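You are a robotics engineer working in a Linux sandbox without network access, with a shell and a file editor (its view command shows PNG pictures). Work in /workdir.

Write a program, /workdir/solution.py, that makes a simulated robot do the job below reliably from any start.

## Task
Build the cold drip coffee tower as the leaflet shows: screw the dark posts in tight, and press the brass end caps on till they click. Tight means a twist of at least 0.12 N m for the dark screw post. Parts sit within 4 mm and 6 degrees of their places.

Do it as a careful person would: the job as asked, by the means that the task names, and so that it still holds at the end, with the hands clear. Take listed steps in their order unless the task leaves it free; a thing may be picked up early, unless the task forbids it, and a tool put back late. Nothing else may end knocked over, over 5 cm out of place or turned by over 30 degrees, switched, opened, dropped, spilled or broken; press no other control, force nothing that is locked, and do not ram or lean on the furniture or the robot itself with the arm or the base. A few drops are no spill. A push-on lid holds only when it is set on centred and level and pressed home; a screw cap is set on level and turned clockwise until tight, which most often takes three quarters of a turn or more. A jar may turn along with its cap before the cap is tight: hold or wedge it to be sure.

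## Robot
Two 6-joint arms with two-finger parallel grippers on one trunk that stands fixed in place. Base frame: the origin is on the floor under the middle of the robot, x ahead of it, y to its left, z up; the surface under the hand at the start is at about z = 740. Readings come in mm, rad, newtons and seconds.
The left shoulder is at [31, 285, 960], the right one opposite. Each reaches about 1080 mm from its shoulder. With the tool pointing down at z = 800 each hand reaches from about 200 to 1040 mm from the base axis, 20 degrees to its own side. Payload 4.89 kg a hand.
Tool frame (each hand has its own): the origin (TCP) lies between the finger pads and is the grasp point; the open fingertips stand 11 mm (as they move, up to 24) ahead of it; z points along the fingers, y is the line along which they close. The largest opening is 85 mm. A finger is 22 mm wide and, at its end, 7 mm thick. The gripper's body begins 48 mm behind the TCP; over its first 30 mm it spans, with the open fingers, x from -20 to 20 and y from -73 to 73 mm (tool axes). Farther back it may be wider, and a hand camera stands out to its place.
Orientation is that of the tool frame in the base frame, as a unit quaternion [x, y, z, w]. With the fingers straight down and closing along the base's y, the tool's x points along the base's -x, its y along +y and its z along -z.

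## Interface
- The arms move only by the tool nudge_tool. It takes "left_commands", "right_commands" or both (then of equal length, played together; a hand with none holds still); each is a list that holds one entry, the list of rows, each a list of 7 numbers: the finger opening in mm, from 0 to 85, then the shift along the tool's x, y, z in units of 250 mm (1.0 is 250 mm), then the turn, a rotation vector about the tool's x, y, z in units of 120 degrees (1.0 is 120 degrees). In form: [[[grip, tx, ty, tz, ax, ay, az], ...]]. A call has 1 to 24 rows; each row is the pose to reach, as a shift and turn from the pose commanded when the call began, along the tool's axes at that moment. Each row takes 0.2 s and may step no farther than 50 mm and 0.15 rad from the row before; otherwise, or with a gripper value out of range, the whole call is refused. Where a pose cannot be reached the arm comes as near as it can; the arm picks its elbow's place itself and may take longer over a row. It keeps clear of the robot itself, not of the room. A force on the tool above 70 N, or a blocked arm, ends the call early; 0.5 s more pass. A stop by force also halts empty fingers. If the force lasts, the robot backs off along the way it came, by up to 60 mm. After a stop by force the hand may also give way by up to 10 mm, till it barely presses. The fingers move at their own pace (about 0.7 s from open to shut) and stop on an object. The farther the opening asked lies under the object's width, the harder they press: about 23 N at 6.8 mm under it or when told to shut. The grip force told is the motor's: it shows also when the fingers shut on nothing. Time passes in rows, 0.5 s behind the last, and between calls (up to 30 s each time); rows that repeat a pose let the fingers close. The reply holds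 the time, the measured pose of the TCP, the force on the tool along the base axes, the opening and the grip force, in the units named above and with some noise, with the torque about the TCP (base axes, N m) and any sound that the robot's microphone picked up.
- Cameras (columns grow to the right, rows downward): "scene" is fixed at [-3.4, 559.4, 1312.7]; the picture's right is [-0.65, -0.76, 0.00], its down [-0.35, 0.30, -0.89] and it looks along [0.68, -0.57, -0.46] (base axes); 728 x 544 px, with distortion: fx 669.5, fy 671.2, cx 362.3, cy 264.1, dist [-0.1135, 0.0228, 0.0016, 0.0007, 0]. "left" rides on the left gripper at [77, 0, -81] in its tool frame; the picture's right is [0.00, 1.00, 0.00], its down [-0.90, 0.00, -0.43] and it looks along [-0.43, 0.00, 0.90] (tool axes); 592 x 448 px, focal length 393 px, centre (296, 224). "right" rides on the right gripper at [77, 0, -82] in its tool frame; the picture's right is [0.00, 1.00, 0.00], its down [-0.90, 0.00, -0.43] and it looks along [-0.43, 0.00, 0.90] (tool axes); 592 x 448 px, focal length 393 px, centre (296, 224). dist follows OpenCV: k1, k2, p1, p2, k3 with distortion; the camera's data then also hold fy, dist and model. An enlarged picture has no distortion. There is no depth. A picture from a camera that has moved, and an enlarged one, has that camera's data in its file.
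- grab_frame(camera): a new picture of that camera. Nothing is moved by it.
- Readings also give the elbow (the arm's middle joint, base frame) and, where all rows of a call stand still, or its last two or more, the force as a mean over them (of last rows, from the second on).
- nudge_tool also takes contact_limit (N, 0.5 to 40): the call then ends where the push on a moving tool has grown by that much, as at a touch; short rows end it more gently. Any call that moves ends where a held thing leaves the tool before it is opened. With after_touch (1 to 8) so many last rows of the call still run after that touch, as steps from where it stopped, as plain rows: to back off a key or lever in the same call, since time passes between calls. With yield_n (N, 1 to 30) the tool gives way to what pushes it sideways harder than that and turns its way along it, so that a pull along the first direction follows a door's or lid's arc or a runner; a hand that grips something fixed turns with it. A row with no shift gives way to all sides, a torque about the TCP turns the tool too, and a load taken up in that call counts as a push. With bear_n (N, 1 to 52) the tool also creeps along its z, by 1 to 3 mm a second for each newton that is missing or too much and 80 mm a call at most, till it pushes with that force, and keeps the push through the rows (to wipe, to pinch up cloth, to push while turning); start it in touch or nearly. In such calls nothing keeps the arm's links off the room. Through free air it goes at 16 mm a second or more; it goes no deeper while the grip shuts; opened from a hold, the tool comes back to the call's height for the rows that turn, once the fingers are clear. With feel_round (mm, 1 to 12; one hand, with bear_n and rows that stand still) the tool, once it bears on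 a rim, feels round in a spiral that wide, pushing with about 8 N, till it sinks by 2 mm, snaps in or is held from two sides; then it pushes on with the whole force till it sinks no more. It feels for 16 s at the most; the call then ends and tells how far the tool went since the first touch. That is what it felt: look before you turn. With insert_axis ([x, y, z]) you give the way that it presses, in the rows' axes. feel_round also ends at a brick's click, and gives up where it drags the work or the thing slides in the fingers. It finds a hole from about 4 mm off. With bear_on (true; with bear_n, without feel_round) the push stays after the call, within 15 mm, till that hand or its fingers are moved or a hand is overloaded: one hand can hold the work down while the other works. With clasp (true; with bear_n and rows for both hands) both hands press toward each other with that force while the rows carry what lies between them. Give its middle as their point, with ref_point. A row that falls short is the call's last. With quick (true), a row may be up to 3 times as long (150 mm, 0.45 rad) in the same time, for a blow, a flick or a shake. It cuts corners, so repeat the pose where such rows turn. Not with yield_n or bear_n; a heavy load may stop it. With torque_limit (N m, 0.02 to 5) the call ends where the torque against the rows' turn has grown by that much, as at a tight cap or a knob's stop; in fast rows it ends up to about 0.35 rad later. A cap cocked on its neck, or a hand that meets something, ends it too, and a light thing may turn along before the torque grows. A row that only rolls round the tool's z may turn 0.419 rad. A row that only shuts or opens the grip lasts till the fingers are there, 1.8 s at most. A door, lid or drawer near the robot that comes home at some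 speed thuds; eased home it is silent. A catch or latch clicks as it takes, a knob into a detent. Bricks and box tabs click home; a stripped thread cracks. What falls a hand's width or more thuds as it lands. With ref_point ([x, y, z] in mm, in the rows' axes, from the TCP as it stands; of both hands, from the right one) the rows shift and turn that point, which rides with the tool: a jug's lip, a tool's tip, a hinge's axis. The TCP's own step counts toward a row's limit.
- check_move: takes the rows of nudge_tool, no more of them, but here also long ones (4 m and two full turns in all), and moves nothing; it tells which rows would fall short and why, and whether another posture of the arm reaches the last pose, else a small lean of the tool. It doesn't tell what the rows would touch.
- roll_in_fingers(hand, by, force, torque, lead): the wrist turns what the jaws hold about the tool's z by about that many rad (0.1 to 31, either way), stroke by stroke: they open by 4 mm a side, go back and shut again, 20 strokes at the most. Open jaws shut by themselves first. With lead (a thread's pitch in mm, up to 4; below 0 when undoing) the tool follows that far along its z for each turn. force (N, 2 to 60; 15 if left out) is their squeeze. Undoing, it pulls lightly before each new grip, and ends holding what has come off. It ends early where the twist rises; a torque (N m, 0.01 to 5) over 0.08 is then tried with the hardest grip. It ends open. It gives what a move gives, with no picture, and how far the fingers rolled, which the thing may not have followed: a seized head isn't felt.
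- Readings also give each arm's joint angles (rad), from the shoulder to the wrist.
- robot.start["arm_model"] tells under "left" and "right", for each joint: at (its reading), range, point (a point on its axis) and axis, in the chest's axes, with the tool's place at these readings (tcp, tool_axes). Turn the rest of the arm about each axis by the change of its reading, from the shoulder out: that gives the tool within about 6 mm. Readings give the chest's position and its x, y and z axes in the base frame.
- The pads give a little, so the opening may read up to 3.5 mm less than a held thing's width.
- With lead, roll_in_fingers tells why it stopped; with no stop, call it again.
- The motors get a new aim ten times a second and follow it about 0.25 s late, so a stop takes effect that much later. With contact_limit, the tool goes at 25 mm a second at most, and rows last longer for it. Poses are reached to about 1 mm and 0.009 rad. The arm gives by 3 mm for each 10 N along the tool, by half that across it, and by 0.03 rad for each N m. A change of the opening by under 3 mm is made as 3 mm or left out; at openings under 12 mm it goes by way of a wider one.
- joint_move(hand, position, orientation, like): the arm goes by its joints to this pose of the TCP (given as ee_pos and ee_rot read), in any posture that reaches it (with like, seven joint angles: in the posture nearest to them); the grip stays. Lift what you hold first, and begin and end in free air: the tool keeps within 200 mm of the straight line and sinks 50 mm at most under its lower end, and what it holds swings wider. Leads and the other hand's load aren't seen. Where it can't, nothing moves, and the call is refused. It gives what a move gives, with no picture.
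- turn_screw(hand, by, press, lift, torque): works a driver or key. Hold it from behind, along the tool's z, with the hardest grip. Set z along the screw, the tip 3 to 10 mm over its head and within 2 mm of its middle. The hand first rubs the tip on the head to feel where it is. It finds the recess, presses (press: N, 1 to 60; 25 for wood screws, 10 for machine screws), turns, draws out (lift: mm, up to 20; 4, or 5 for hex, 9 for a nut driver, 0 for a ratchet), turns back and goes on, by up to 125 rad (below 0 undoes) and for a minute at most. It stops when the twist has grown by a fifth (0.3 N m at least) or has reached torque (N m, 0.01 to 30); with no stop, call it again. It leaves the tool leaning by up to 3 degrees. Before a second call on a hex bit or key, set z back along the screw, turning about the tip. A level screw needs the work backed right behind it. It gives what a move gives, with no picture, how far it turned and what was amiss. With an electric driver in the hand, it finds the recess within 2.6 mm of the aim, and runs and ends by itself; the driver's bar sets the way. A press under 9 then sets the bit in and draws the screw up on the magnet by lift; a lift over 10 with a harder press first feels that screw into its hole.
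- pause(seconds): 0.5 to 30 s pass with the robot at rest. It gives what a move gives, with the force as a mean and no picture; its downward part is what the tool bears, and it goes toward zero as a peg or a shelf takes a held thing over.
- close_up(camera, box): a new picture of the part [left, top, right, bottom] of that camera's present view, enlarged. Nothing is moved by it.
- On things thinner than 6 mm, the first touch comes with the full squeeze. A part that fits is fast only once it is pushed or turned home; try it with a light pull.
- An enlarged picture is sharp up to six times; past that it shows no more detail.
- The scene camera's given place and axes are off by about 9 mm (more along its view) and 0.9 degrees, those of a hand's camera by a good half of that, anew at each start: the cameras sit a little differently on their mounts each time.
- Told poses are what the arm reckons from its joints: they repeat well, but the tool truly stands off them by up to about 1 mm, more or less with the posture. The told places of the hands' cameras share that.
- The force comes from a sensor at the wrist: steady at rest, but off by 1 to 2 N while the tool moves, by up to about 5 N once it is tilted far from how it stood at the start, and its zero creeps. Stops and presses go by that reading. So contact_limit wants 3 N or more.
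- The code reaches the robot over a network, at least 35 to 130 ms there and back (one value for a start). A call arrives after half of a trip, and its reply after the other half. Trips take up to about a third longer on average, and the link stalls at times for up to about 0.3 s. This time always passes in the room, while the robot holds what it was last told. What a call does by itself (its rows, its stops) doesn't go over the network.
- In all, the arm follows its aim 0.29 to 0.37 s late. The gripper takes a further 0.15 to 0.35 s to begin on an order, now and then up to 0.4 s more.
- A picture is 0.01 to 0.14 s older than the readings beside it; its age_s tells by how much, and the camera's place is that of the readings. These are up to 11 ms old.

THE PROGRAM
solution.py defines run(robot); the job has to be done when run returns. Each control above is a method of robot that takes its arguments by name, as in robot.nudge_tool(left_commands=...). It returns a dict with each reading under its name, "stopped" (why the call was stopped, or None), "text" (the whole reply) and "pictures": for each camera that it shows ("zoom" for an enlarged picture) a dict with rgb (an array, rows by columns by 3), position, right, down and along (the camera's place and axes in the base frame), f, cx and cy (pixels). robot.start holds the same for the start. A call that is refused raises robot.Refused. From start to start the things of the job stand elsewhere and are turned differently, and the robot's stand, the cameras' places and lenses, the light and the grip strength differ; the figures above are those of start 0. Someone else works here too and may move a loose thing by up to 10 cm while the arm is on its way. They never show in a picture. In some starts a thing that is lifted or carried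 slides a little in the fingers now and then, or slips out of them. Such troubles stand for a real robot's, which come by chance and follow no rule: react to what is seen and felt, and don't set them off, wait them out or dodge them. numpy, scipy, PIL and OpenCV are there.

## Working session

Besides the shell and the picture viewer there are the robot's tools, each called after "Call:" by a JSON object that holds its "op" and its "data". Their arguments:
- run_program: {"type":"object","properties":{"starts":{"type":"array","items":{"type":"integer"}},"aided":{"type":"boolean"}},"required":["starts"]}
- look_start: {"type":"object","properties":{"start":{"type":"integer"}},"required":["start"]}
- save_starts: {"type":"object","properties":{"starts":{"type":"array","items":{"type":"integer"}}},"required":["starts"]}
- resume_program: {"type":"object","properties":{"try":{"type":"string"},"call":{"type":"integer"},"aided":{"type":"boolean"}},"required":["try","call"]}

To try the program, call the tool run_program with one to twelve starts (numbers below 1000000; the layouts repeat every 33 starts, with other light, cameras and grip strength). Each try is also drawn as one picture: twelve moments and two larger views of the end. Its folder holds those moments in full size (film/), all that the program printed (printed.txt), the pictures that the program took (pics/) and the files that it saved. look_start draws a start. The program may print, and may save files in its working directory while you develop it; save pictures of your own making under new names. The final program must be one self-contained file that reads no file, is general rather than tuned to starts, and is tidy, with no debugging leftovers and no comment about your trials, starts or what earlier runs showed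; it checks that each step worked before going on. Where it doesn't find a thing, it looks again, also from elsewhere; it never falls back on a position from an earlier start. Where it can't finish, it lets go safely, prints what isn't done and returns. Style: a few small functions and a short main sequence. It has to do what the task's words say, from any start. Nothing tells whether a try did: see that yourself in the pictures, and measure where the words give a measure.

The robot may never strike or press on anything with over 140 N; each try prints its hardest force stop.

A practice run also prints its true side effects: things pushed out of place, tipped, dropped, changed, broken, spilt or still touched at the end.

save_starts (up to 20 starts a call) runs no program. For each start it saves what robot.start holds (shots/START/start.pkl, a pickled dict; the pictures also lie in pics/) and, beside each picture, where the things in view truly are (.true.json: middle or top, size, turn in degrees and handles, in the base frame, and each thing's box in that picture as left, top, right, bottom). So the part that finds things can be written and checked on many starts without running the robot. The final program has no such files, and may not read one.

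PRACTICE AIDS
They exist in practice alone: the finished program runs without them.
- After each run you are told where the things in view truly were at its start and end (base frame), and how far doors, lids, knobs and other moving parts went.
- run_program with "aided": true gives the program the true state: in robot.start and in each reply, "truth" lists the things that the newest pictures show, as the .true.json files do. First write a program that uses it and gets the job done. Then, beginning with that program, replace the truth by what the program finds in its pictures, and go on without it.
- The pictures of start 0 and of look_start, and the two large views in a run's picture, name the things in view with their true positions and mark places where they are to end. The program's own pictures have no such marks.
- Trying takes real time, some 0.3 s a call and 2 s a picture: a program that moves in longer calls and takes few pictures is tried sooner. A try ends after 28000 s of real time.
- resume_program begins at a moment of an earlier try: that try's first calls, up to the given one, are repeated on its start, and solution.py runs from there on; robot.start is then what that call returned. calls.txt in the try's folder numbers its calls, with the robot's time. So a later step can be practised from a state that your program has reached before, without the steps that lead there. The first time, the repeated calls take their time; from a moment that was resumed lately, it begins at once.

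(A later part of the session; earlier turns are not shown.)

```bash
cd /workdir && cat dev/p2*.py dev/p5*.py
```

```text
# ---------------------------------------------------------------- the kit

def ring(x, y, z, radius, count):
    """Points on a level circle and their tangents."""
    a = (np.arange(count) + 0.5) * 2 * np.pi / count
    return np.c_[x + radius * np.cos(a), y + radius * np.sin(a), z + 0 * a], np.c_[-np.sin(a), np.cos(a), 0 * a]


def line(start, end, step):
    """Points on a straight line and their tangents."""
    count = int(norm(end - start) / step) + 1
    t = (np.arange(count)[:, None] + 0.5) / count
    return start + t * (end - start), np.tile(unit(end - start), (count, 1))


def stack(curves):
    return [np.concatenate(column) for column in zip(*curves)]


class Round:
    """A turned part, given by (radius, height) pairs from its foot to its top.

    bands: the heights between which it may be gripped. hollow: radius and depth of its mouth.
    tilts: the angles in degrees at which it comes to rest when it has fallen over.
    mirror: the height up to which it mirrors the table and so has no colour of its own.
    pin: the height from which it is a brass pin.
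    """

    def __init__(self, name, colours, profile, bands, tilts, hollow=None, mirror=-np.inf, pin=np.inf):
        self.name, self.colours, self.bands, self.hollow, self.mirror, self.pin = name, colours, bands, hollow, mirror, pin
        self.rests, self.tilts = [(0, TABLE)], [0, *tilts]
        self.r, self.z = np.array(profile, float).T
        self.height = self.z[-1]
        self.middle = UP * self.height / 2
        self.size = np.hypot(self.r.max(), self.height / 2)
        self.levels = np.unique(np.r_[self.z[1:] - 0.02, self.z[:-1] + 0.02, np.arange(0.5, self.height, 2)])
        self.end_for_end = pose(2 * UP * np.average(np.arange(self.height), weights=self.radius_at(np.arange(self.height)) ** 4), (0, np.pi, 0))
        self.hull = stack([ring(0, 0, z, r, 16) for r, z in profile])[0]
        self.skin = stack([ring(0, 0, z, self.radius_at(z), 12) for z in self.levels])[0]
        slopes = np.arctan2(np.diff(np.r_[0, self.z, self.height]), np.diff(np.r_[0, self.r, 0]))
        self.creases = self.z[abs(np.diff(slopes)) > 32 * DEG]

    def yaws(self, tilt):
        return np.arange(0, 360, 360 if tilt % 180 == 0 else 15) * DEG

    def radius_at(self, z):
        return np.interp(z, self.z + 1e-6 * np.arange(len(self.z)), self.r, left=0, right=0)

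    def gap(self, points):
        """Distance from points in the part's frame to the part."""
        r, z = np.hypot(points[..., 0], points[..., 1]), points[..., 2]
        best = np.full(r.shape, np.inf)
        for r0, z0, r1, z1 in zip(np.r_[0, self.r], np.r_[0, self.z], np.r_[self.r, 0], np.r_[self.z, self.height]):
            t = np.clip(((r - r0) * (r1 - r0) + (z - z0) * (z1 - z0)) / ((r1 - r0) ** 2 + (z1 - z0) ** 2), 0, 1)
            best = np.minimum(best, (r - r0 - t * (r1 - r0)) ** 2 + (z - z0 - t * (z1 - z0)) ** 2)
        gap = np.sqrt(best) * np.where(r < self.radius_at(z), -1, 1)
        if self.hollow:
            to_wall = np.hypot(self.hollow[0] - r, np.maximum(z - self.height, 0))
            gap = np.where(r < self.hollow[0], np.maximum(gap, np.minimum(to_wall, z - self.height + self.hollow[1])), gap)
        return gap

    def balls(self):
        """Balls (x, y, z, radius) that fill out the part's skin."""
        balls = []
        for z in np.linspace(4, self.height - 4, int(self.height / 11) + 2):
            r = self.radius_at(np.array([z - 3, z, z + 3])).max()
            size = min(r if r < 12 else 6, z, self.height - z)
            points = ring(0, 0, z, r - size, 1 if r == size else int(4 + r / 4))[0]
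            balls.append(np.c_[points, np.full(len(points), size)])
        return np.vstack(balls)

    def cuts(self, points, eye):
        """For the sight lines to these points: whether the part lies before the point, and anywhere on the line."""
        way = points - eye
        t = (self.levels - eye[2]) / np.where(abs(way[:, 2:]) < 1e-6, 1e-6, way[:, 2:])
        t = np.c_[t, -(way[:, :2] @ eye[:2]) / np.maximum(norm(way[:, :2]) ** 2, 1e-9)]
        x, y, z = (eye[k] + t * way[:, k:k + 1] for k in range(3))
        r = np.hypot(x, y)
        hit = r < self.radius_at(z) - 0.25
        solid = (r > self.hollow[0] + 0.25) | (z < self.height - self.hollow[1] - 0.25) if self.hollow else True
        return (hit & solid & (t < 1)).any(1), hit.any(1)

    def hides(self, points, eye):
        return self.cuts(points, eye)[0] & (self.colours[0] != 'glass')

    def edges(self, eye):
        """The edges seen from eye: points, tangents, and which of them belong to the outline."""
        mouth = [(self.hollow[0], self.height)] if self.hollow else []
        curves = [ring(0, 0, z, r, int(10 + 1.3 * r)) for r, z in [*zip(self.r, self.z), *mouth]]
        away, bearing = max(norm(eye[:2]), 1e-6), np.arctan2(eye[1], eye[0])
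        for r0, z0, r1, z1 in zip(self.r, self.z, self.r[1:], self.z[1:]):
            cosine = (r0 + (r1 - r0) * (eye[2] - z0) / (z1 - z0)) / away if z1 - z0 > 1 else 2
            for a in bearing + np.arccos(cosine) * np.array([-1, 1]) if abs(cosine) < 1 else ():
                curves.append(line(*np.array([[r * np.cos(a), r * np.sin(a), z] for r, z in ((r0, z0), (r1, z1))]), 4))
        points, tangents = stack(curves)
        hidden, inner = self.cuts(points, eye)
        if self.colours[0] == 'glass':
            seen = ~inner | (points[:, 2] == self.height)
        else:
            seen = ~hidden & (~inner | np.isin(points[:, 2], self.creases))
        return points[seen], tangents[seen], (~inner & (points[:, 2] > self.mirror))[seen]


class Slab:
    """A board with round holes (x, y, radius) in its top; through is the radius of an open hole in its middle."""

    def __init__(self, name, colours, box, holes=(), through=0, rest=(0, TABLE)):
        self.name, self.colours, self.holes, self.through = name, colours, holes, through
        self.rests, self.tilts, self.mirror, self.pin = [rest], [rest[0]], -np.inf, np.inf
        self.half, self.height = np.array(box) / 2, box[2]
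        self.middle = UP * self.height / 2
        self.size = norm(self.half)
        self.hull = np.vstack([self.corners(0), self.corners(self.height)])

    def yaws(self, tilt):
        return np.arange(-90, 90, 6) * DEG if abs(tilt) < 45 else [0.0]

    def corners(self, z, inset=0.0):
        a, b = self.half[:2] - inset
        return np.array([[a, b, z], [-a, b, z], [-a, -b, z], [a, -b, z]])

    def border(self, z, inset, step):
        corners = self.corners(z, inset)
        return stack([line(p, q, step) for p, q in zip(corners, np.roll(corners, -1, 0))])

    def gap(self, points):
        q = abs(points - self.middle) - self.half
        gap = norm(np.maximum(q, 0)) + np.minimum(q.max(-1), 0)
        inside = self.through - norm(points[..., :2])
        return np.where(inside > 0, np.hypot(inside, np.maximum(q[..., 2], 0)), gap)

    def balls(self):
        points = np.vstack([self.corners(5, 4), self.border(5, 5, 14)[0], self.border(5, 28, 18)[0]])
        return np.c_[points, np.full(len(points), 5.0)]

    def hides(self, points, eye):
        hidden = np.zeros(len(points), bool)
        for z in (0.5, self.height - 0.5):
            t = (z - eye[2]) / (points[:, 2:] - eye[2] + 1e-9)
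            hidden |= (t[:, 0] > 0) & (t[:, 0] < 0.998) & (self.gap(eye + t * (points - eye)) < 0)
        return hidden

    def edges(self, eye):
        rim = self.border(self.height, 0, 9)
        points, tangents = stack([rim] + [ring(x, y, self.height, r, int(10 + 0.9 * r)) for x, y, r in self.holes])
        return points, tangents, np.arange(len(points)) < len(rim[0])


CORNERS = np.array([[72, 45], [-72, 45], [-72, -45], [72, -45]], float)

BASE = Slab('base', ('dark',), (190, 130, 20), [(0, 0, 33.3)] + [(x, y, r) for x, y in CORNERS for r in (4.2, 7.5)])
PLATE = Slab('plate', ('dark',), (184, 124, 10), [(0, 0, 21.9)] + [(x, y, 5.6) for x, y in CORNERS], 22, (0, TABLE + 14))
BATTEN = Slab('batten', ('pale',), (12, 120, 14))
RACK = Slab('rack', ('pale', 'dark'), (236, 116, 20))
STAND = Slab('stand', ('pale',), (184, 92, 46), [(-44, 0, 22), (44, 0, 22)])
LEAFLET = Slab('leaflet', ('white',), (297, 420, 4), rest=(-60, TABLE))

DARK_POST = Round('dark post', ('dark', 'brass'), [
    (3, 0), (4, 2), (4, 8), (11, 8), (11, 112), (10, 113), (4.9, 113), (4.9, 134), (3, 138)], [(50, 113), (8, 55)], [90], pin=113)
PALE_POST = Round('pale post', ('pale', 'brass'), [
    (11, 0), (11, 136), (4.9, 136), (4.9, 153), (3, 157)], [(70, 136), (0, 75)], [90], pin=136)
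CARAFE = Round('carafe', ('glass', 'haze'), [
    (27.5, 0), (31.8, 4), (31.8, 46), (24.5, 63.5), (26.2, 76)], [(4, 47)], [90, 101, 180])
FUNNEL = Round('funnel', ('glass', 'haze'), [
    (4.3, 0), (5, 9), (16, 17), (20.7, 22), (20.7, 30), (28, 30), (28, 86)], [(30, 86)], [53, 92, 180], (26, 52))
BASKET = Round('basket', ('steel', 'coffee', 'haze'), [(20, 0), (23.8, 4), (24, 70)], [(4, 70)], [90, 180], (22, 10), 54)
SCREEN = Round('screen', ('brass',), [(19, 0), (20, 1), (20, 3), (6, 3), (6, 23)], [(3, 23), (0, 3)], [125, 180])
CAP = Round('cap', ('brass',), [
    (10.1, 0), (10.1, 12), (11.2, 16), (11.2, 18.6), (9.9, 20.8), (6, 24), (0.5, 25)], [(0, 21)], [86, 146, 180])
GLOBE = Round('globe', ('glass', 'haze'), [
    (3, 0), (3, 6), (7, 6), (7, 20), (21, 28), (21, 38), (27, 38), (34.7, 52), (38.6, 60), (41, 75), (39.5, 89),
    (34.8, 101), (26.7, 111), (27, 126)], [(110, 126), (28, 38), (6, 20)], [59, 85, 109, 180], (24.5, 20))
LID = Round('lid', ('pale',), [
    (21.3, 0), (23, 2), (23, 8), (29, 8), (29, 13.5), (7.8, 15), (7.8, 24), (11, 28.5), (9.7, 35)],
    [(24, 35), (8, 14)], [137, 180])

COFFEE = stack([ring(0, 0, 60.5, radius, 20) for radius in (6, 14)])[0]     # points on the coffee in the basket

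# Where brass begins (1) or ends (-1) along a post: the height, and the radii of the edges that may bound it in a picture.
SEAMS = {
    DARK_POST: [(1, 113, (4.9, 10.5)), (-1, 138, (3, -3))],
    PALE_POST: [(-1, 14, (11,)), (1, 135, (4.9, 10.5)), (-1, 157, (3, -3))],
}

# What is on the table, in the order in which it is looked for.
BOARDS = [PLATE, PLATE, BASE]
KIT = BOARDS + [LEAFLET, RACK] + 4 * [DARK_POST, PALE_POST] + [STAND, BASKET, CARAFE, GLOBE, FUNNEL, LID, SCREEN] + 4 * [CAP]

# The places on a holder where a part may stand, in the holder's frame.
PEGS = [(x, y) for x in (-84, -28, 28, 84) for y in (-30, 30)]
PERCHES = {
    (DARK_POST, RACK): [(x, y, 12) for x, y in PEGS], (PALE_POST, RACK): [(x, y, 20) for x, y in PEGS],
    (GLOBE, STAND): [(-44, 0, 8), (44, 0, 8)], (FUNNEL, STAND): [(-44, 0, 18), (44, 0, 18)],
    (FUNNEL, BASE): [(0, 0, 16)],
}

# The leaflet's steps: the part, where it goes on the base, and the height of its foot above the base's.
MIDDLE = [(0, 0)]
STEPS = [
    (DARK_POST, CORNERS, 12), (CARAFE, MIDDLE, 16), (PLATE, MIDDLE, 125), (FUNNEL, MIDDLE, 105),
    (BASKET, MIDDLE, 139), (SCREEN, MIDDLE, 199), (PALE_POST, CORNERS, 135), (PLATE, MIDDLE, 271),
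    (CAP, CORNERS, 281), (GLOBE, MIDDLE, 240), (LID, MIDDLE, 358),
]


class Thing:
    """Something in the room: its kind and where it was last seen. What is doubted has to be found anew."""

    def __init__(self, kind, where):
        self.kind, self.pose, self.doubted = kind, where, False

    @property
    def middle(self):
        return apply(self.pose, self.kind.middle)

    def gap(self, points):
        return self.kind.gap(apply(inv(self.pose), points))

    def balls(self):
        balls = self.kind.balls()
        return np.c_[apply(self.pose, balls[:, :3]), balls[:, 3]]

    def edges(self, eye):
        """Points, tangents, a point just inside each, and which belong to the outline."""
        points, tangents, outline = self.kind.edges(apply(inv(self.pose), eye))
        inside = points * [0, 0, 0.96] + 0.04 * self.kind.middle
        return apply(self.pose, points), tangents @ self.pose[:3, :3].T, apply(self.pose, inside), outline

    def hides(self, points, eye):
        """Which of the points it hides from eye."""
        near = norm(np.cross(unit(points - eye), self.middle - eye)) < self.kind.size
        if near.any():
            back = inv(self.pose)
            near[near] = self.kind.hides(apply(back, points[near]), apply(back, eye))
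        return near


def resting(kind, x, y, level, tilt=0.0, yaw=0.0):
    """The pose with the part's middle over (x, y), its top leaning towards yaw and its lowest point on that level."""
    T = upright(0, 0, 0, yaw) @ pose(turn=(0, tilt, 0))
    return moved(T, [*([x, y] - apply(T, kind.middle)[:2]), level - apply(T, kind.hull)[:, 2].min()])


# ---------------------------------------------------------------- the arms

class Trouble(Exception):
    """A step did not go as it should."""


DOWN = pose(turn=(0, np.pi, 0))
SPARE = 13.0      # how much wider than a part the fingers open
SQUEEZE = 3.5     # how far under its width they close to carry it; twice that where its weight could swing it round


def finger_tip(width):
    """How far the fingertips stand ahead of the TCP at that opening."""
    return 11 + 57.15 * (np.sqrt(1 - (0.641 - (85 - width) / 114.3) ** 2) - 0.7675)


def hand_balls(opening, width=None):
    """Balls (x, y, z, radius) that fill the hand, the pads first, with the fingers as long as they get at width."""
    y, tip = opening / 2, finger_tip(opening if width is None else width)
    finger = [(x, y + 3.5, tip - back, 3.5) for x in (-7, 0, 7) for back in (3.5, 11, 20, 32)]
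    finger += [(0, y + 7.5, tip - back, 6.5) for back in (16, 27, 38)]
    finger += [(x, b, c, 11) for x in (-8, 8) for b, c in (
        (y + 6, tip - 54), (y + 20, tip - 54), (y / 2 + 38, tip / 2 - 67), (56, -82))]
    finger += [(x, 12.7 + k * (y - 5.9), k * (tip + 33) - 79, 7) for x in (-11, 0, 11) for k in (0.35, 0.55, 0.75)]
    body = [(0, 0, -68, 20), (0, 20, -68, 20), (0, -20, -68, 20), (0, 0, -112, 43), (0, 0, -150, 45), (0, 0, -195, 50),
            (-40, 0, -86, 18), (-40, 0, -112, 18), (84, 8, -93, 25), (84, -8, -93, 25), (55, 0, -120, 20)]
    return np.array([(a, side * b, c, r) for a, b, c, r in finger for side in (-1, 1)] + body, float)


PADS = 24


def tool_pose(q):
    """Poses from rows of x, y, z, yaw, tilt and roll; with no turn the fingers point down."""
    T = np.tile(DOWN, (len(q), 1, 1))
    T[:, :3, :3] = Rotation.from_euler('ZYX', q[:, 3:] * [1, -1, 1]).as_matrix() @ DOWN[:3, :3]
    T[:, :3, 3] = q[:, :3]
    return T


def arm_posture(side, tools):
    """For each pose of the tool: balls that fill the arm, how hard the pose is to reach, and the last joint's angle."""
    root, along = np.array([60, 420 * side, 960]), tools[:, :3, 2]
    hub = tools[:, :3, 3] - 242 * along
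    away = norm(hub[:, :2] - root[:2])
    swing = np.arctan2(hub[:, 1] - root[1], hub[:, 0] - root[0]) + side * np.arcsin(134 / np.maximum(away, 135))
    out = np.c_[np.cos(swing), np.sin(swing), 0 * swing]
    across = np.cross(UP, out)
    link = unit(np.cross(along, across))
    inward = -side * across
    wrist = hub - 100 * link - 134 * inward
    span = norm(wrist - root)
    lift = np.arcsin((wrist[:, 2] - root[2]) / span) + np.arccos(np.clip((425 ** 2 + span ** 2 - 392 ** 2) / (850 * span), -1, 1))
    elbow = root + 425 * (np.cos(lift)[:, None] * out + np.sin(lift)[:, None] * UP)
    centres = [hub, hub - 50 * link, wrist + 134 * inward, wrist + 70 * inward]
    centres += [wrist + k * (elbow - wrist) for k in np.linspace(0, 1, 7)]
    centres += [elbow + 138 * inward + k * (root - elbow) for k in (0, 0.2, 0.4, 0.6)]
    radii = np.r_[[60] * 4, np.linspace(60, 72, 7), [78] * 4]
    roll = np.arctan2(-(tools[:, :3, 1] * link).sum(1), -(tools[:, :3, 0] * link).sum(1))
    lean = abs((along * across).sum(1))
    reachable = (span < 802) & (away > 310) & (abs(roll) < 166 * DEG) & (lean < 0.85) & (along[:, 2] < -0.4)
    strain = ramp(span, 760, 802) + ramp(away, 370, 310) + ramp(abs(roll), 2.3, 2.9) / 2 + ramp(lean, 0.4, 0.85)
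    return np.stack(centres, 1), radii, np.where(reachable, strain, np.inf), roll


class Hand:
    """One arm with its gripper and camera. load is the part that it holds, with its pose in the tool's frame."""

    def __init__(self, robot, name, side):
        self.robot, self.name, self.side = robot, name, side
        self.grip, self.load, self.heard = 85.0, None, ''
        self.came_from, self.first_sight, self.slide, self.levered = None, None, 0.0, False
        self.mount_error, self.table_tint = np.eye(4), None
        self.read(robot.start)
        self.mount = inv(self.pose) @ camera_pose(robot.start['pictures'][name])

    def read(self, reply):
        keys = 'ee_pos', 'ee_rot', 'ft_force', 'wrist_torque', 'gripper_width', 'grip_force'
        place, turn, force, torque, self.width, self.squeeze = (reply[f'{self.name}_{key}'] for key in keys)
        self.pose, self.force, self.twist = pose(place, Rotation.from_quat(turn).as_rotvec()), np.array(force), torque[2]
        self.heard += str(reply.get('heard', ''))

    def picture(self):
        return View(self, self.robot.grab_frame(camera=self.name)['pictures'][self.name])

    def config(self, tool):
        """x, y, z, yaw, tilt and roll of that pose, with a yaw that the last joint reaches without unwinding."""
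        angles = Rotation.from_matrix(tool[:3, :3] @ DOWN[:3, :3]).as_euler('ZYX') * [1, -1, 1]
        roll = arm_posture(self.side, tool[None])[3][0]
        angles[0] = roll + wrap(angles[0] - roll)
        return np.r_[tool[:3, 3], angles]

    def play(self, poses, **limits):
        """One call through these poses; tells whether it was stopped."""
        rows = [[self.grip, *T[:3, 3] / 250, *turn_of(T) / (120 * DEG)] for T in inv(self.pose) @ np.array(poses)]
        try:
            reply = self.robot.nudge_tool(**{f'{self.name}_commands': [np.array(rows).tolist()]}, **limits)
        except self.robot.Refused as refusal:
            raise Trouble(f'a move was refused ({refusal})')
        self.read(reply)
        if self.load and self.squeeze < 1:
            self.load = None
            raise Trouble('the part slipped out of the fingers')
        return bool(reply['stopped'])

        if opening != self.grip:
            self.grip = float(opening)
            self.play(self.pose[None])

    def glide(self, goal, step=None, **limits):
        """Goes straight to the goal, easing in and out, by at most step a row; tells whether it was stopped on the way."""
        step, turn = step or (14 if self.load else 40), 0.08 if self.load else 0.12
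        start, end = self.config(self.pose), self.config(goal)
        rows = max(norm(end[:3] - start[:3]) / step, norm(end[3:] - start[3:]) / turn)
        calls = int(rows / 21) + 1
        count = int(rows / calls) + 3
        ease = np.cumsum([min(k + 1, count - k, 3) for k in range(count)])
        for target in np.linspace(start, end, calls + 1)[1:]:
            here = self.config(self.pose)
            if self.play(tool_pose(here + np.outer(ease / ease[-1], target - here)), **limits):
                return True
        return False

    def move(self, goal, within=3.0, **limits):
        """Glides to the goal and makes sure that it is there; where it meets something, it draws back."""
        start, force = self.pose, norm(self.force)
        for _ in range(3):
            if self.glide(goal, **limits) or norm(self.force) > force + 14:
                self.glide(moved(self.pose, 30 * unit((start - self.pose)[:3, 3])), 6)
                raise Trouble(f'the {self.name} hand met something')
            miss = inv(self.pose) @ goal
            if max(norm(miss[:3, 3]), 100 * norm(turn_of(miss))) < within:
                return
        if norm(miss[:3, 3]) > 3:
            raise Trouble(f'the {self.name} hand fell short')
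```

```bash
cd /workdir && cat dev/p4*.py; cat dev/p1*.py
```

```text
# ---------------------------------------------------------------- searching the table

# Matches that hint at a thing, that prove it from near and from afar, and that end a quick and a thorough search.
SEEN, FAIR, FOUND, SURE, CERTAIN = 0.25, 0.36, 0.45, 0.62, 0.82
CELL = 4.0
GRID_CORNER, GRID_SIZE = np.array([360.0, -860.0]), (220, 420)


def score_of(found):
    return found[0]


def layer(views, images, z):
    """The means of a colour and of bare table over a level grid at that height; rows run along y, columns along x."""
    grid = np.array([[CELL, 0, GRID_CORNER[0]], [0, CELL, GRID_CORNER[1]], [0, 0, z], [0, 0, 1]])
    total = np.zeros((*GRID_SIZE[::-1], 3), np.float32)
    for view, image in zip(views, images):
        lens = np.c_[np.diag([view.f, view.f, 0])[:, :2], [*view.centre, 1]]
        total += cv2.warpPerspective(image, lens @ (inv(view.pose) @ grid)[:3], GRID_SIZE,
                                     flags=cv2.INTER_LINEAR | cv2.WARP_INVERSE_MAP)
    return [total[..., k] / (total[..., 2] + 100) for k in (0, 1)]


def signs_in(view, colour, telling=1):
    return np.uint8(255 * cv2.blur(np.dstack([colour, view.colour(('table',)), telling * view.clear()]), (3, 3)))


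def table_top(views):
    """The corners of the table."""
    green = layer(views, [signs_in(v, v.clear()) for v in views], TABLE)[1] > 0.4
    green = ndimage.binary_opening(green, iterations=2)
    labels = ndimage.label(green)[0]
    cells = np.argwhere(labels == np.bincount(labels[green]).argmax())[:, ::-1]
    return np.c_[GRID_CORNER + CELL * cv2.boxPoints(cv2.minAreaRect(cells.astype(np.float32))), np.full(4, TABLE)]


def unexplained(kind, view, table, known):
    """The kind's colours where neither the floor nor a known thing accounts for them, and where their lack tells anything."""
    def free(name):
        alike = view.cover([apply(t.pose, t.kind.hull) for t in known if name in t.kind.colours or t.kind is LEAFLET], 2)
        return (1 - alike) * (1 if name in ('glass', 'brass', 'coffee') else view.cover([table]))
    colour = np.max([view.colour((name,)) * free(name) for name in kind.colours], 0)
    return colour, np.max([colour, free(kind.colours[0]), view.colour(('table',))], 0)


def probes(kind):
    """Points just inside the part and points just outside it."""
    points = np.random.default_rng(0).uniform(kind.hull.min(0) - 12, kind.hull.max(0) + 12, (9000, 3))
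    points = points[points[:, 2] > kind.mirror]
    gap, count = kind.gap(points), int(40 + kind.size / 2)
    return points[(gap > -7) & (gap < -1)][:count], points[(gap > 5) & (gap < 12)][:2 * count]


def likely_places(kind, views, table, known, rests, count, area=None):
    """The poses at which the part's shape fits its colour best; rests are pairs of tilt and height of the support."""
    signs = [signs_in(view, *unexplained(kind, view, table, known)) for view in views]
    layers, places, (inner, outer), pad = {}, [], probes(kind), 70
    corners = np.int32(((table if area is None else area)[:, :2] - GRID_CORNER) / CELL)
    allowed = ndimage.binary_dilation(cv2.fillConvexPoly(np.zeros(GRID_SIZE[::-1]), corners, 1), iterations=4)

    def mean_over(points, sign):
        total = np.zeros(GRID_SIZE[::-1], np.float32)
        for x, y, z in np.rint(points / CELL).astype(int):
            if z not in layers:
                layers[z] = [np.pad(image, pad) for image in layer(views, signs, z * CELL)]
            total += layers[z][sign][pad + y:pad + y + GRID_SIZE[1], pad + x:pad + x + GRID_SIZE[0]]
        return total / len(points)

    for tilt, level in rests:
        for yaw in kind.yaws(tilt):
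            T = resting(kind, 0, 0, level, tilt * DEG, yaw)
            around = apply(T, outer)
            around = around[(around[:, 2] > level) & (around[:, 2] < apply(T, kind.hull)[:, 2].max())]
            colour, bare = (mean_over(apply(T, inner), sign) for sign in (0, 1))
            score = np.where(allowed & (colour > 0.06), colour - 1.5 * bare - mean_over(around, 0), -9)
            for _ in range(3 if len(kind.yaws(tilt)) > 1 else 12):
                row, column = np.unravel_index(score.argmax(), score.shape)
                places.append((score[row, column], moved(T, [*(GRID_CORNER + CELL * np.array([column, row])), 0])))
                cv2.circle(score, (int(column), int(row)), 5, -9, -1)
    places.sort(key=score_of, reverse=True)
    best_of_each_tilt = {round(tilt_of(place[1]), 2): place for place in places[count:][::-1]}
    return [T for score, T in places[:count] + list(best_of_each_tilt.values()) if score > -9]


def facing(thing, views, count=6):
    """The views that show the thing best."""
    def off_centre(view):
        at = view.pixels(thing.middle)
        return norm(at - view.centre + [0, 40]) + 300 * (1 - sample(view.clear(), at[None, None])[0, 0])
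    return sorted(views, key=off_centre)[:count]


def leeway(thing, reach, rise=3.0):
    """The small motions by which a resting thing may differ from a guess."""
    if isinstance(thing.kind, Slab):
        return sliding(reach * max(1, thing.kind.size / 100), 7 * DEG)
    if abs(thing.pose[2, 2]) > 0.99:
        return sliding(reach)
    tipping = np.r_[0, 0, 0, unit(np.cross(UP, thing.pose[:3, 2])) * 1.5 * rise * DEG]
    return np.vstack([sliding(reach, 12 * DEG), sliding(0, rise=rise), tipping])


def settled(guess, views, screens):
    """The match of a rough guess once it is fitted, and that thing; what is not upright may also be propped on something."""
    fits = [guess]
    fit(fits, views, screens, leeway(guess, 5))
    while len(fits) < 3 and len(leeway(fits[-1], 5)) > 3:
        thing = copy(fits[-1])
        scan([thing], views, screens, leeway(thing, 5, rise=8)[3:], thing.middle)
        fit([thing], views, screens, leeway(thing, 5))
        fits.append(thing)
    return max(((np.nan_to_num(match([thing], views, screens)), thing) for thing in fits), key=score_of)


def coffee_shown(basket, view, screens):
    """For each point of the coffee that should be in sight: 1 if the picture shows it, -1 if not."""
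    points = apply(basket.pose, COFFEE)
    return 2 * sample(view.colour(('coffee',)), view.pixels(points)[None])[0, view.sees(points, [basket, *screens])] - 1


def match(group, views, screens):
    """How well the pictures show the things just there: about 0.7 if clearly, under 0.2 if not, nan if out of sight."""
    scores = [coffee_shown(thing, view, screens) for thing in group if thing.kind is BASKET for view in views]
    for e in edges_in(group, views, screens):
        miss, found = e.nearest(2)
        sharp, depth = found & (abs(miss) < 1.2), 1 + 2 * norm(e.gradient)[:, None]
        contrast = e.own_colour(-depth) - e.across(e.view.colour(('table',)), -depth) - e.own_colour(depth)
        score = 0.6 * sharp + 0.4 * np.where(e.outline, contrast[:, 0], sharp)
        scores.append(score * (1.2 if 'glass' in e.colours else 1))
    count = sum(map(len, scores))
    return np.concatenate(scores).sum() / (count + 10) if count > 25 else np.nan


def follow(group, views, screens, freedom, pivot=None):
    """Fits the group where the pictures show it, and gives the match; where they don't, it is left as it was."""
    before = [thing.pose for thing in group]
    fit(group, views, screens, freedom, pivot)
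    score = match(group, views, screens)
    if not score > SEEN:
        for thing, T in zip(group, before):
            thing.pose = T
    return score


def perches(kind, things):
    return [t.pose @ pose(place) for t in things for place in PERCHES.get((kind, t.kind), ())]


def guesses(kind, views, table, known):
    """Lists of poses at which one more part of that kind may lie loose, each with a bonus; the likeliest list first."""
    yield 0.05, likely_places(kind, views, table, known, kind.rests, 20)
    yield 0, likely_places(kind, views, table, known, [(tilt, TABLE) for tilt in kind.tilts], 90)
    if isinstance(kind, Round):
        for support in (t for t in known if t.kind in (BASE, PLATE, RACK, STAND)):
            top = apply(support.pose, support.kind.corners(support.kind.height))
            yield 0, likely_places(kind, views, table, known, [(tilt, top[0, 2]) for tilt in kind.tilts], 25, top)
        for level in (TABLE, TABLE + 20):
            yield -0.05, likely_places(kind, views, table, known, [(tilt, level) for tilt in range(15, 180, 15)], 60)


def has_room(thing, known, depth=np.inf):
    """Whether the thing stands apart from those known, and cuts into none of them by more than depth."""
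    skin = apply(thing.pose, thing.kind.skin) if isinstance(thing.kind, Round) and depth < np.inf else thing.middle
    return all(norm(thing.middle - other.middle) > 18 and other.gap(thing.middle) > 1 and other.gap(skin).min() > -depth
               for other in known if norm(thing.middle - other.middle) < thing.kind.size + other.kind.size)


def best_of(kind, poses, views, known, depth):
    """The match of the best of these guesses once it is fitted, and that thing."""
    things = [t for t in (Thing(kind, T) for T in poses) if has_room(t, known, depth + 6)]
    things.sort(key=lambda t: -scan([t], facing(t, views, 4), known, leeway(t, 8)[:3], t.middle, 11))
    fits = [settled(thing, facing(thing, views), known) for thing in things[:5]]
    if fits and isinstance(kind, Round) and 0.2 < tilt_of(max(fits, key=score_of)[1].pose) < np.pi - 0.2:
        thing = Thing(kind, max(fits, key=score_of)[1].pose @ kind.end_for_end)
        fits.append(settled(thing, facing(thing, views), known))
    return max((found for found in fits if has_room(found[1], known, depth)), key=score_of, default=(0, None))


def find(kind, views, table, known, hints, least=FOUND, enough=SURE):
    """One more part of that kind than those known, or None if the pictures show none; hints are places made for it."""
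    score, best = best_of(kind, hints + perches(kind, known), views, known, np.inf)
    best_score, best = (score + 0.14, best) if score > FOUND else (least, None)
    for bonus, poses in guesses(kind, views, table, known) if best_score < enough else ():
        score, thing = best_of(kind, poses, views, known, 3.5)
        best_score, best = (score + bonus, thing) if score + bonus > best_score else (best_score, best)
        if best_score > enough:
            break
    return best


def rough_boards(views, table):
    """The base and the plates, told from single pictures, which works before the cameras are calibrated."""
    def alone(kind, T):
        fits = [(Thing(kind, T), [view]) for view in facing(Thing(kind, T), views, 2)]
        for thing, view in fits:
            fit([thing], view, [], np.vstack([sliding(20, 8 * DEG), sliding(0, rise=15)]))
        score = np.mean([np.nan_to_num(match([thing], view, [])) for thing, view in fits])
        return score, Thing(kind, moved(fits[0][0].pose, UP * (T - fits[0][0].pose)[2, 3]))

    boards, wanted = [], list(BOARDS)
    while wanted:
        fits = [alone(kind, T) for kind in dict.fromkeys(wanted) for T in likely_places(kind, views, table, boards, kind.rests, 12)]
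        score, board = max((found for found in fits if has_room(found[1], boards)), key=score_of, default=(0, None))
        if score < FOUND:
            break
        boards.append(board)
        wanted.remove(board.kind)
    return boards
"""Builds the cold drip coffee tower of the leaflet with two arms and their hand cameras.

Lengths are in mm and angles in rad. A pose is a 4 x 4 matrix in the robot's base frame.
A part's own frame has its origin under the middle of the part and z up along its axis.
"""
from collections import Counter, namedtuple
from copy import copy
from functools import cached_property, lru_cache
from itertools import product

import cv2
import numpy as np
from scipy import ndimage
from scipy.spatial.transform import Rotation

DEG = np.pi / 180
UP = np.array([0.0, 0.0, 1.0])
TABLE = 740.0


# ---------------------------------------------------------------- poses

def pose(shift=(0, 0, 0), turn=(0, 0, 0)):
    """The pose with that origin and that rotation vector."""
    T = np.eye(4)
    T[:3, :3] = cv2.Rodrigues(np.array(turn, float))[0]
    T[:3, 3] = shift
    return T


def upright(x, y, z, yaw=0.0):
    return pose((x, y, z), (0, 0, yaw))


def inv(T):
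    return np.linalg.inv(T)


def apply(T, points):
    return np.asarray(points, float) @ T[:3, :3].T + T[:3, 3]


def moved(T, shift):
    """The pose T shifted along the base axes."""
    return pose(shift) @ T


def turn_of(T):
    return Rotation.from_matrix(T[:3, :3]).as_rotvec()


def yaw_of(T):
    return np.arctan2(T[1, 0], T[0, 0])


def tilt_of(T):
    return np.arccos(np.clip(T[2, 2], -1, 1))


def norm(v):
    return np.linalg.norm(v, axis=-1)


def unit(v):
    return v / np.maximum(norm(v), 1e-9)[..., None]


def wrap(angle, period=2 * np.pi):
    return (angle + period / 2) % period - period / 2
```

```bash
cd /workdir && cat dev/p3*.py; cat lg.sh tl.sh mk.sh; cat dev/x_tumble.py; cat dev/sg.py
```

```text
# ---------------------------------------------------------------- pictures

def ramp(x, low, high):
    return np.clip((x - low) / (high - low), 0, 1)


# How much a pixel looks like each material. u, v and l are the logs of its red over green,
# its blue over green and its brightness, each less that of the table.
COLOURS = {
    'table': lambda u, v, l: ramp(np.hypot(u, v), 0.055, 0.03),
    'glass': lambda u, v, l: ramp(v - u, 0.02, 0.05) * ramp(u, 0.09, 0.05) * ramp(l, -0.9, -0.6),
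    'haze': lambda u, v, l: ramp(u, 0.24, 0.18) * ramp(v, 0.01, 0.04) * ramp(abs(l + 0.45), 0.35, 0.25),     # glass before wood
    'dark': lambda u, v, l: ramp(u, 0.22, 0.32) * ramp(l, -0.3, -0.48) * ramp(v, -0.5, -0.38),
    'pale': lambda u, v, l: ramp(u, 0.17, 0.26) * ramp(l, -0.65, -0.45) * ramp(v, -0.5, -0.38) * ramp(v, -0.1, -0.17),
    'brass': lambda u, v, l: ramp(v, -0.3, -0.45),
    'coffee': lambda u, v, l: ramp(u, 0.18, 0.28) * ramp(v, -0.1, -0.05) * ramp(l, -0.6, -0.8),
    'steel': lambda u, v, l: ramp(u, 0.02, 0.05) * ramp(u, 0.3, 0.22) * ramp(v, 0.0, 0.03),
    'white': lambda u, v, l: ramp(u, 0.06, 0.1) * ramp(u, 0.3, 0.22) * ramp(v, -0.04, 0.0) * ramp(l, -0.4, -0.2),
}


def sample(image, pixels):
    pixels = np.clip(pixels, -9000, 9000).astype(np.float32)
    return cv2.remap(image, pixels[..., 0], pixels[..., 1], cv2.INTER_LINEAR)


def camera_pose(picture):
    axes = np.c_[picture['right'], picture['down'], picture['along']]
    return pose(picture['position'], Rotation.from_matrix(axes).as_rotvec())


class View:
    """One picture of a hand's camera."""

    def __init__(self, hand, picture):
        self.hand, self.width, self.told = hand, hand.width, camera_pose(picture)
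        self.tool = self.told @ inv(hand.mount)
        self.f, self.centre = picture['f'], np.array([picture['cx'], picture['cy']]) - 0.5
        rgb = cv2.GaussianBlur(picture['rgb'].astype(np.float32), (0, 0), 1.0)
        self.vivid = np.int16(8 * (2 * rgb - rgb.mean(2, keepdims=True)))     # in eighths of a level
        red, green, blue = cv2.split(np.log(rgb + 6))
        self.chroma = np.dstack([cv2.blur(red - green, (3, 3)), cv2.blur(blue - green, (3, 3)), green]).astype(np.float16)
        self.maps = {}

    @property
    def pose(self):
        return self.told @ self.hand.mount_error

    def pixels(self, points):
        points = apply(inv(self.pose), points)
        return self.centre + self.f * points[..., :2] / np.maximum(points[..., 2:], 1.0)

    def shows(self, pixels, margin):
        return ((pixels > margin) & (pixels < np.array(self.chroma.shape[1::-1]) - 1 - margin)).all(-1)

    def cover(self, shapes, margin=1):
        """1 where the picture shows any of these convex shapes, each given by its corners."""
        mask = np.zeros(self.chroma.shape[:2], np.float32)
        for corners in shapes:
            if apply(inv(self.pose), corners)[:, 2].max() > 1:
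                hull = cv2.convexHull(np.clip(self.pixels(corners), -30000, 30000).astype(np.int32))
                cv2.fillConvexPoly(mask, hull, 1)
        return cv2.dilate(mask, np.ones((2 * margin + 1,) * 2))

    def clear(self):
        """1 where the picture is not covered by the hand's own fingers."""
        if 'clear' not in self.maps:
            y, tip = self.width / 2, finger_tip(self.width)
            boxes = (((-12, 12), (y - 1, y + 14), (tip + 1, -40)), ((-19, 19), (y - 2, y + 34), (tip - 34, -60)))
            self.maps['clear'] = 1 - self.cover(apply(self.tool, [(a, side * b, c) for a in xs for b in ys for c in zs])
                                                for xs, ys, zs in boxes for side in (-1, 1))
        return self.maps['clear']

    def sees(self, points, screens):
        """Which of the points are in the picture, with no finger and none of these things before them."""
        at, eye = self.pixels(points), self.pose[:3, 3]
        seen = self.shows(at, 4) & (sample(self.clear(), at[None])[0] > 0.5)
        for screen in screens:
            if seen.any():
                seen[seen] = ~screen.hides(points[seen], eye)
        return seen

    def colour(self, names):
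        """From 0 to 1, how much each pixel looks like one of these materials."""
        if names not in self.maps:
            u, v, l = cv2.split(self.chroma - np.float32(self.hand.table_tint))
            table = l[np.hypot(u, v) < 0.03]
            l = l - (np.percentile(table, 60) if table.size > 3000 else 0)
            self.maps[names] = np.uint8(255 * np.max([COLOURS[name](u, v, l) for name in names], 0) * self.clear())
        return self.maps[names] / np.float32(255)


def table_tint(views):
    """The table's colour as one camera sees it: the commonest in the middle of the workplace."""
    middle = [(x, y, TABLE) for x in (560, 1000) for y in (-500, 500)]
    seen = np.vstack([v.chroma[v.cover([middle]) * v.clear() > 0] for v in views]).astype(np.float32)
    count, *bins = np.histogram2d(*seen[:, :2].T, 150, [(-1.5, 1.5)] * 2)
    peak = np.unravel_index(ndimage.gaussian_filter(count, 0.7).argmax(), count.shape)
    tint = np.array([b[i] + 0.01 for b, i in zip(bins, peak)])
    for _ in range(3):
        tint = np.median(seen[norm(seen[:, :2] - tint[:2]) < 0.04], 0)
    return tint


# ---------------------------------------------------------------- fitting edges to pictures

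class Edges:
    """A thing's edges in one picture, and what the picture shows across each of them."""

    def __init__(self, thing, view, screens):
        self.view, self.colours = view, thing.kind.colours
        points, tangents, inside, outline = thing.edges(view.pose[:3, 3])
        seen = view.sees(points, [screen for screen in screens if screen is not thing])
        self.points, self.at, self.outline = points[seen], view.pixels(points[seen]), outline[seen]
        self.on_pin = apply(inv(thing.pose), self.points)[:, 2:] > thing.kind.pin + 1
        self.along = unit(view.pixels(self.points + 0.1 * tangents[seen]) - self.at)
        self.normal = self.along[:, ::-1] * [1, -1]
        self.normal *= np.where(self.shift(inside[seen]) > 0, -1, 1)[:, None]
        self.gradient = np.stack([10 * self.shift(self.points + step) for step in np.eye(3) / 10], 1)

    def shift(self, points):
        """How far outward the edges would lie, in pixels, if they were at these points."""
        return ((self.view.pixels(points) - self.at) * self.normal).sum(1)

    def slopes(self, pivot):
        """How far they move outward with a shift along each base axis, and a turn about each through the pivot."""
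        return np.c_[self.gradient, np.cross(self.points - pivot, self.gradient)]

    def across(self, image, offsets):
        line = self.at[:, None] + offsets[..., None] * self.normal[:, None]
        return sum(sample(image, line + k * self.along[:, None]) for k in (-1.5, 0, 1.5)) / 3

    def steps(self, offsets, view=None):
        """The strength of the picture's edge at each offset."""
        vivid = (view or self.view).vivid
        return norm(self.across(vivid, offsets + 1) - self.across(vivid, offsets - 1)) / 8

    def pattern(self, view, points):
        """What that picture shows across the edges, were they at these points."""
        g = self.steps(self.shift(points)[:, None] + np.arange(-8.0, 9), view)
        g = g / (g + 12)
        return g - g.mean(1, keepdims=True)

    def telling(self, values, thing):
        """The mean of a value over those edges that show a move along the thing's axis."""
        weights = ramp(abs(self.gradient @ thing.pose[:3, 2]), 0.3, 1.2)
        return values @ weights / (weights.sum() + 5)

    def nearest(self, window):
        """The offset of the best edge within the window, and whether there is one."""
        offsets = np.arange(-window - 1, window + 1.1, 0.5)
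        g = self.steps(offsets)
        peaks = (g[:, 1:-1] >= g[:, 2:]) & (g[:, 1:-1] >= g[:, :-2])
        i = 1 + np.argmax(peaks * np.sqrt(g[:, 1:-1]) * np.exp(-(offsets[1:-1] / window) ** 2), 1)
        a, b, c = (g[np.arange(len(i)), i + k] for k in (-1, 0, 1))
        between_samples = np.clip((a - c) / (2 * (a - 2 * b + c) - 1e-6), -0.5, 0.5)
        return offsets[i] + 0.5 * between_samples, (b > 3.5) & (b >= np.maximum(a, c))

    def own_colour(self, offsets):
        """How much of the thing's colour the picture has at each offset."""
        colour = self.across(self.view.colour(self.colours), offsets)
        return np.where(self.on_pin, self.across(self.view.colour(('brass',)), offsets), colour) if self.on_pin.any() else colour

    def contrast(self, offsets):
        """How much more of it lies inside the outline than outside, were that at each offset."""
        depth = 1 + 1.5 * norm(self.gradient)[:, None]
        return (self.own_colour(offsets - depth) - self.own_colour(offsets + depth)) * self.outline[:, None]

    def evidence(self, offsets):
        g = self.steps(offsets)
        return g / (g + 12) + 0.7 * self.contrast(offsets)


def edges_in(group, views, screens):
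    edges = [Edges(thing, view, screens) for thing in group for view in views]
    return [e for e in edges if len(e.points) > 5]


def displace(group, pivot, motion):
    """Shifts the things and turns them about the pivot, both along the base axes."""
    for thing in group:
        thing.pose = pose(pivot + motion[:3], motion[3:]) @ pose(-pivot) @ thing.pose


def sliding(reach, turn=0.0, rise=0.0):
    """The motions left to a thing that rests on something level."""
    motions = np.diag([reach, reach, rise, 0, 0, turn])
    return motions[norm(motions) > 0]


def scan(group, views, screens, freedom, pivot, count=15):
    """Tries every mix of the motions in freedom; moves the group by the one that agrees best, and gives its score."""
    mixes = np.stack(np.meshgrid(*[np.linspace(-1, 1, count)] * len(freedom)), -1).reshape(-1, len(freedom))
    total, points = np.zeros(len(mixes)), 10
    for e in edges_in(group, views, screens):
        slope = e.slopes(pivot) @ freedom.T
        span = int(min(abs(slope).sum(1).max(), 250)) + 2
        evidence = e.evidence(np.arange(-span, span + 1.0))
        evidence = ndimage.maximum_filter1d(evidence, 1 + 2 * int(np.median(norm(slope)) / count), 1)
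        index = np.clip(np.rint(mixes @ slope.T).astype(int) + span, 0, 2 * span)
        total += evidence[np.arange(len(slope)), index].sum(1)
        points += len(slope)
    scores = total / points - 0.01 * norm(mixes) ** 2
    displace(group, pivot, mixes[scores.argmax()] @ freedom)
    return scores.max()


def robust_step(slope, miss, so_far, softness):
    """The least-squares step that ignores stray edges and, weakly, keeps each unknown near its first guess."""
    step, trust = np.zeros(slope.shape[1]), 10.0
    for _ in range(6):
        weighted = slope.T / (1 + ((miss - slope @ step) / softness) ** 2)
        step = np.linalg.solve(weighted @ slope + trust * np.eye(len(step)), weighted @ miss - trust * so_far)
    return step


def refine(group, views, screens, freedom, pivot):
    """Moves the group onto the nearest edges."""
    mix = np.zeros(len(freedom))
    for window in (4, 3, 2):
        edges = edges_in(group, views, screens)
        if not edges:
            break
        miss, found = stack([e.nearest(window) for e in edges])
        slope = np.vstack([e.slopes(pivot) for e in edges]) @ freedom.T
        step = robust_step(slope[found], miss[found], mix, window / 3)
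        mix += step
        displace(group, pivot, step @ freedom)


def fit(group, views, screens, freedom, pivot=None):
    pivot = group[0].middle if pivot is None else pivot
    scan(group, views, screens, freedom[:3], pivot)
    refine(group, views, screens, freedom, pivot)


def calibrate(hand, views, boards, screens):
    """Finds how the hand's camera truly sits on its mount, from boards seen in several pictures."""
    sizes, freedom = np.diag([8, 8, 8, DEG, DEG, DEG]), sliding(30, 10 * DEG)
    unknowns = np.zeros(6 + 3 * len(boards))
    for window in (0, 0, 6, 4, 3, 2, 2):
        rows, misses = [], []
        for k, board in enumerate(boards):
            for e in edges_in([board], views, screens):
                if window:
                    miss, found = e.nearest(window)
                else:
                    copy = Thing(board.kind, board.pose)
                    scan([copy], [e.view], [], sliding(16, rise=20), copy.middle, 17)
                    miss, found = e.shift(e.points + copy.middle - board.middle), np.full(len(e.at), len(e.at) > 80)
                row, camera = np.zeros((len(miss), len(unknowns))), e.view.pose
                row[:, :6] = -e.slopes(camera[:3, 3]) @ np.kron(np.eye(2), camera[:3, :3]) @ sizes
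                row[:, 6 + 3 * k:9 + 3 * k] = e.slopes(board.middle) @ freedom.T
                rows.append(row[found])
                misses.append(miss[found])
        if not rows:
            return
        step = robust_step(np.vstack(rows), np.concatenate(misses), unknowns, (window or 9) / 3)
        unknowns += step
        hand.mount_error = hand.mount_error @ pose(*np.split(sizes @ step[:6], 2))
        for board, mix in zip(boards, step[6:].reshape(-1, 3)):
            displace([board], board.middle, mix @ freedom)
    for view in views:
        view.maps.clear()
#!/bin/bash
# lg.sh run from to [all]
awk -v a=$2 -v b=$3 '{match($0,/\|c[0-9]+\]/); n=substr($0,RSTART+2,RLENGTH-3)+0; if(n>=a&&n<=b)print}' runs/$1/log.txt | { if [ -z "$4" ]; then grep -v "  play\|  picture\|views 6"; else grep -v "  picture"; fi; } | sed 's/^\[ *[0-9]*| *[0-9]*|//; s/  */ /g; s/ views 1 score//; s/\[0. 0. 0.\] //; s/\[ 0. 0. -0.\] //' | cut -c1-${W:-175}
#!/bin/bash
# tl.sh run... : troubles, drops and finds
for r in "$@"; do echo "== $r"; grep "TUMBLE\|PRINT\|swing_of\|set_aside\|\] find\|peak\|Error" runs/$r/log.txt | awk -F'|' '{print $3}' | awk '{n=substr($1,2)+0; if(n>57)print}' | sed 's/PRINT Trouble: //; s/the part slipped out of the fingers./SLIP/; s/\.[0-9]\([ )]\)/\1/g; s/ [0-9]*\.[0-9]s$//; s/  */ /g; s/ *$//' | cut -c1-90 | tr '\n' '|'; echo; done
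#!/bin/bash
# mk.sh [extra files...] : dev build ; mk.sh final : clean build
cd /workdir
if [ "$1" = final ]; then cat dev/p[1-7]_*.py > solution.py; else cat dev/p[1-7]_*.py dev/hooks.py "$@" > solution.py; fi
python -m py_compile solution.py && wc -l solution.py


# dev: before it is built in, each chosen part is dropped once somewhere along its carry
_fit_in=fit_in
_D={'rng':None,'done':set()}
def fit_in(room,plan,seat):
    if _D['rng'] is None: _D['rng']=np.random.default_rng(int(os.getcwd().split('start')[-1])+int(os.path.basename(os.getcwd())[:3])); _D['who']=set(_D['rng'].choice(20,int(open('/workdir/dev/tumble.txt').read()),replace=False))
    k=room.seats.index(seat); h=plan.hand
    if k in _D['who'] and k not in _D['done']:
        _D['done'].add(k); rng=_D['rng']; stops=route(room,h,raised(plan.place,plan.drop))
        if stops is not None:
            S=np.array(stops); d=np.r_[0,np.cumsum(norm(np.diff(S[:,:3],axis=0))+1e-3)]; s=d[-1]*rng.uniform(0,1)**2
            for q in S[1:][d[1:]<s]: h.move(tool_pose(q[None])[0],5.)
            h.move(tool_pose(np.array([[np.interp(s,d,c) for c in S.T]]))[0],5.)
            log('TUMBLE',seat.kind.name,P(h.pose@h.load.pose)); h.set_grip(min(85,h.width+1.5)); h.set_grip(min(85,h.width+5))
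    return _fit_in(room,plan,seat)
# sg.py run:n[:after] ... : sheet of pictures, with the world known at picture 'after' (none: raw)
exec(open('/workdir/dev/off.py').read())
ims=[]
for a in sys.argv[1:]:
    r,n,*b=a.split(':'); run='runs/'+r; S=states(run); ns=sorted(S); n=min(k for k in ns if k>=int(n))
    room=room_of(S[min([k for k in ns if k>=int(b[0])] or [ns[-1]])][1]) if b else None
    room,v=view_at(run,n,room,S); ims.append(draw(v,room.things if b else []))
sheet(ims,'pics/v.png',3,592)
```

```bash
cd /workdir && ls runs | tail -20; for s in 12 13 24; do echo == $s; grep -n "Trouble\|DROP\|SLIP" runs/022_start$s/log.txt | cut -c1-170 | head -50; done
```

```text
020_start23
020_start31
020_start7
020_start8
021_start11
021_start12
021_start13
021_start16
021_start3
021_start5
021_start6
021_start9
022_start12
022_start13
022_start16
022_start17
022_start21
022_start24
022_start5
022_start9
== 12
126:[ 153| 158|c69] PRINT Trouble: the part slipped out of the fingers.
280:[ 374| 518|c182] PRINT Trouble: the part slipped out of the fingers.
436:[ 596| 886|c298] PRINT Trouble: the part slipped out of the fingers.
1018:[1461|2135|c732] PRINT Trouble: the part slipped out of the fingers.
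1197:[1691|2448|c870] PRINT Trouble: the part slipped out of the fingers.
1341:[2003|2590|c929] PRINT Trouble: the fingers did not close on the lid.
1489:[2329|2738|c991] PRINT Trouble: the fingers did not close on the lid.
1638:[2605|2888|c1054] PRINT Trouble: the fingers did not close on the lid.
1788:[2859|3039|c1118] PRINT Trouble: the fingers did not close on the lid.
1937:[3075|3190|c1181] PRINT Trouble: the fingers did not close on the lid.
2086:[3283|3340|c1244] PRINT Trouble: the fingers did not close on the lid.
== 13
199:[ 317| 414|c133] PRINT Trouble: the part slipped out of the fingers.
409:[ 686|1014|c296] PRINT Trouble: the right hand has no free way.
485:[ 836|1156|c345] PRINT Trouble: the right hand has no free way.
560:[1038|1297|c393] PRINT Trouble: the right hand has no free way.
635:[1306|1438|c441] PRINT Trouble: the right hand has no free way.
710:[1457|1579|c489] PRINT Trouble: the right hand has no free way.
785:[1646|1720|c537] PRINT Trouble: the right hand has no free way.
860:[1875|1863|c585] PRINT Trouble: the right hand has no free way.
== 24
258:[ 386| 531|c191] PRINT Trouble: the part slipped out of the fingers.
516:[ 733|1187|c399] PRINT Trouble: the part slipped out of the fingers.
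632:[ 950|1383|c477] PRINT Trouble: the dark post is not seen in its place.
959:[1516|2031|c730] PRINT Trouble: the part slipped out of the fingers.
1101:[1654|2243|c833] PRINT Trouble: the part slipped out of the fingers.
1313:[1911|2570|c991] PRINT Trouble: the plate is not seen in its place.
1435:[2189|2775|c1080] PRINT Trouble: the left hand met something.
1561:[2520|2995|c1173] PRINT Trouble: the left hand met something.
1688:[2786|3209|c1264] PRINT Trouble: the fingers met something on their way to the pale post.
1815:[3020|3431|c1357] PRINT Trouble: the left hand met something.
1954:[3287|3619|c1438] PRINT Trouble: the pale post can not be brought to its place.
2094:[3539|3831|c1519] PRINT Trouble: the pale post can not be brought to its place.
```

```bash
cd /workdir && ./lg.sh 022_start13 240 346 | grep -v "follow\|look " | cut -c1-160 | head -70; tail -5 runs/022_start13/printed.txt; ls runs/022_start13
```

```text
c242] install DONE dark post (838.5 -71.3 752.0 y-26.2 t0.0) 1.9s
c242] best_plan dark post cost 1.2 left w22 hc0.0 from (778.8 337.5 752.0 y-88.9 t0.0) pick (778.8 337.5 857.9 y31 t0) lift 55 place (749.0 72.9 857.9 y4 t0) dr
c256] inspect_load dark post slid 0.0 nominal TRUE[-0.1 -2. -0.5] t1 1.1s
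c259] lower high 0.0 
c289] screw_tight done twist 0.24 
c292] install DONE dark post (748.4 74.5 752.0 y-26.1 t0.0) 1.7s
c292] best_plan dark post cost 9.1 right w22 hc0.4 from (741.7 197.4 815.3 y161.6 t121.4) pick (669.8 221.6 786.4 y161 t-61) lift 75 place (706.0 -20.8 831.9 y7
c296] PRINT Trouble: the right hand has no free way.
c335] find dark post (741.3 197.6 815.9 y-18.6 t121.8) 0.73 27.6s
c341] find dark post (741.6 197.3 815.3 y161.4 t121.4) 0.77 39.1s
c341] best_plan funnel cost 6.8 left w56 hc2.5 from (905.1 40.9 740.0 y0.0 t0.0) pick (905.1 50.0 834.1 y-90 t45) lift 135 place (787.5 7.5 939.1 y-41 t45) drop
c341] best_plan dark post cost 9.1 right w22 hc0.4 from (741.6 197.3 815.3 y161.4 t121.4) pick (669.7 221.6 786.3 y161 t-61) lift 75 place (707.0 -21.6 831.9 y7
c345] PRINT Trouble: the right hand has no free way.
Trouble: the right hand has no free way.
Trouble: the right hand has no free way.
Trouble: the right hand has no free way.
Trouble: the right hand has no free way.
Not built in: dark post, carafe, plate, funnel, basket, screen, pale post, pale post, pale post, pale post, plate, cap, cap, cap, cap, globe, lid.
calls.txt
film
film.png
log.txt
pics
printed.txt
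solution.py
states.pkl
```

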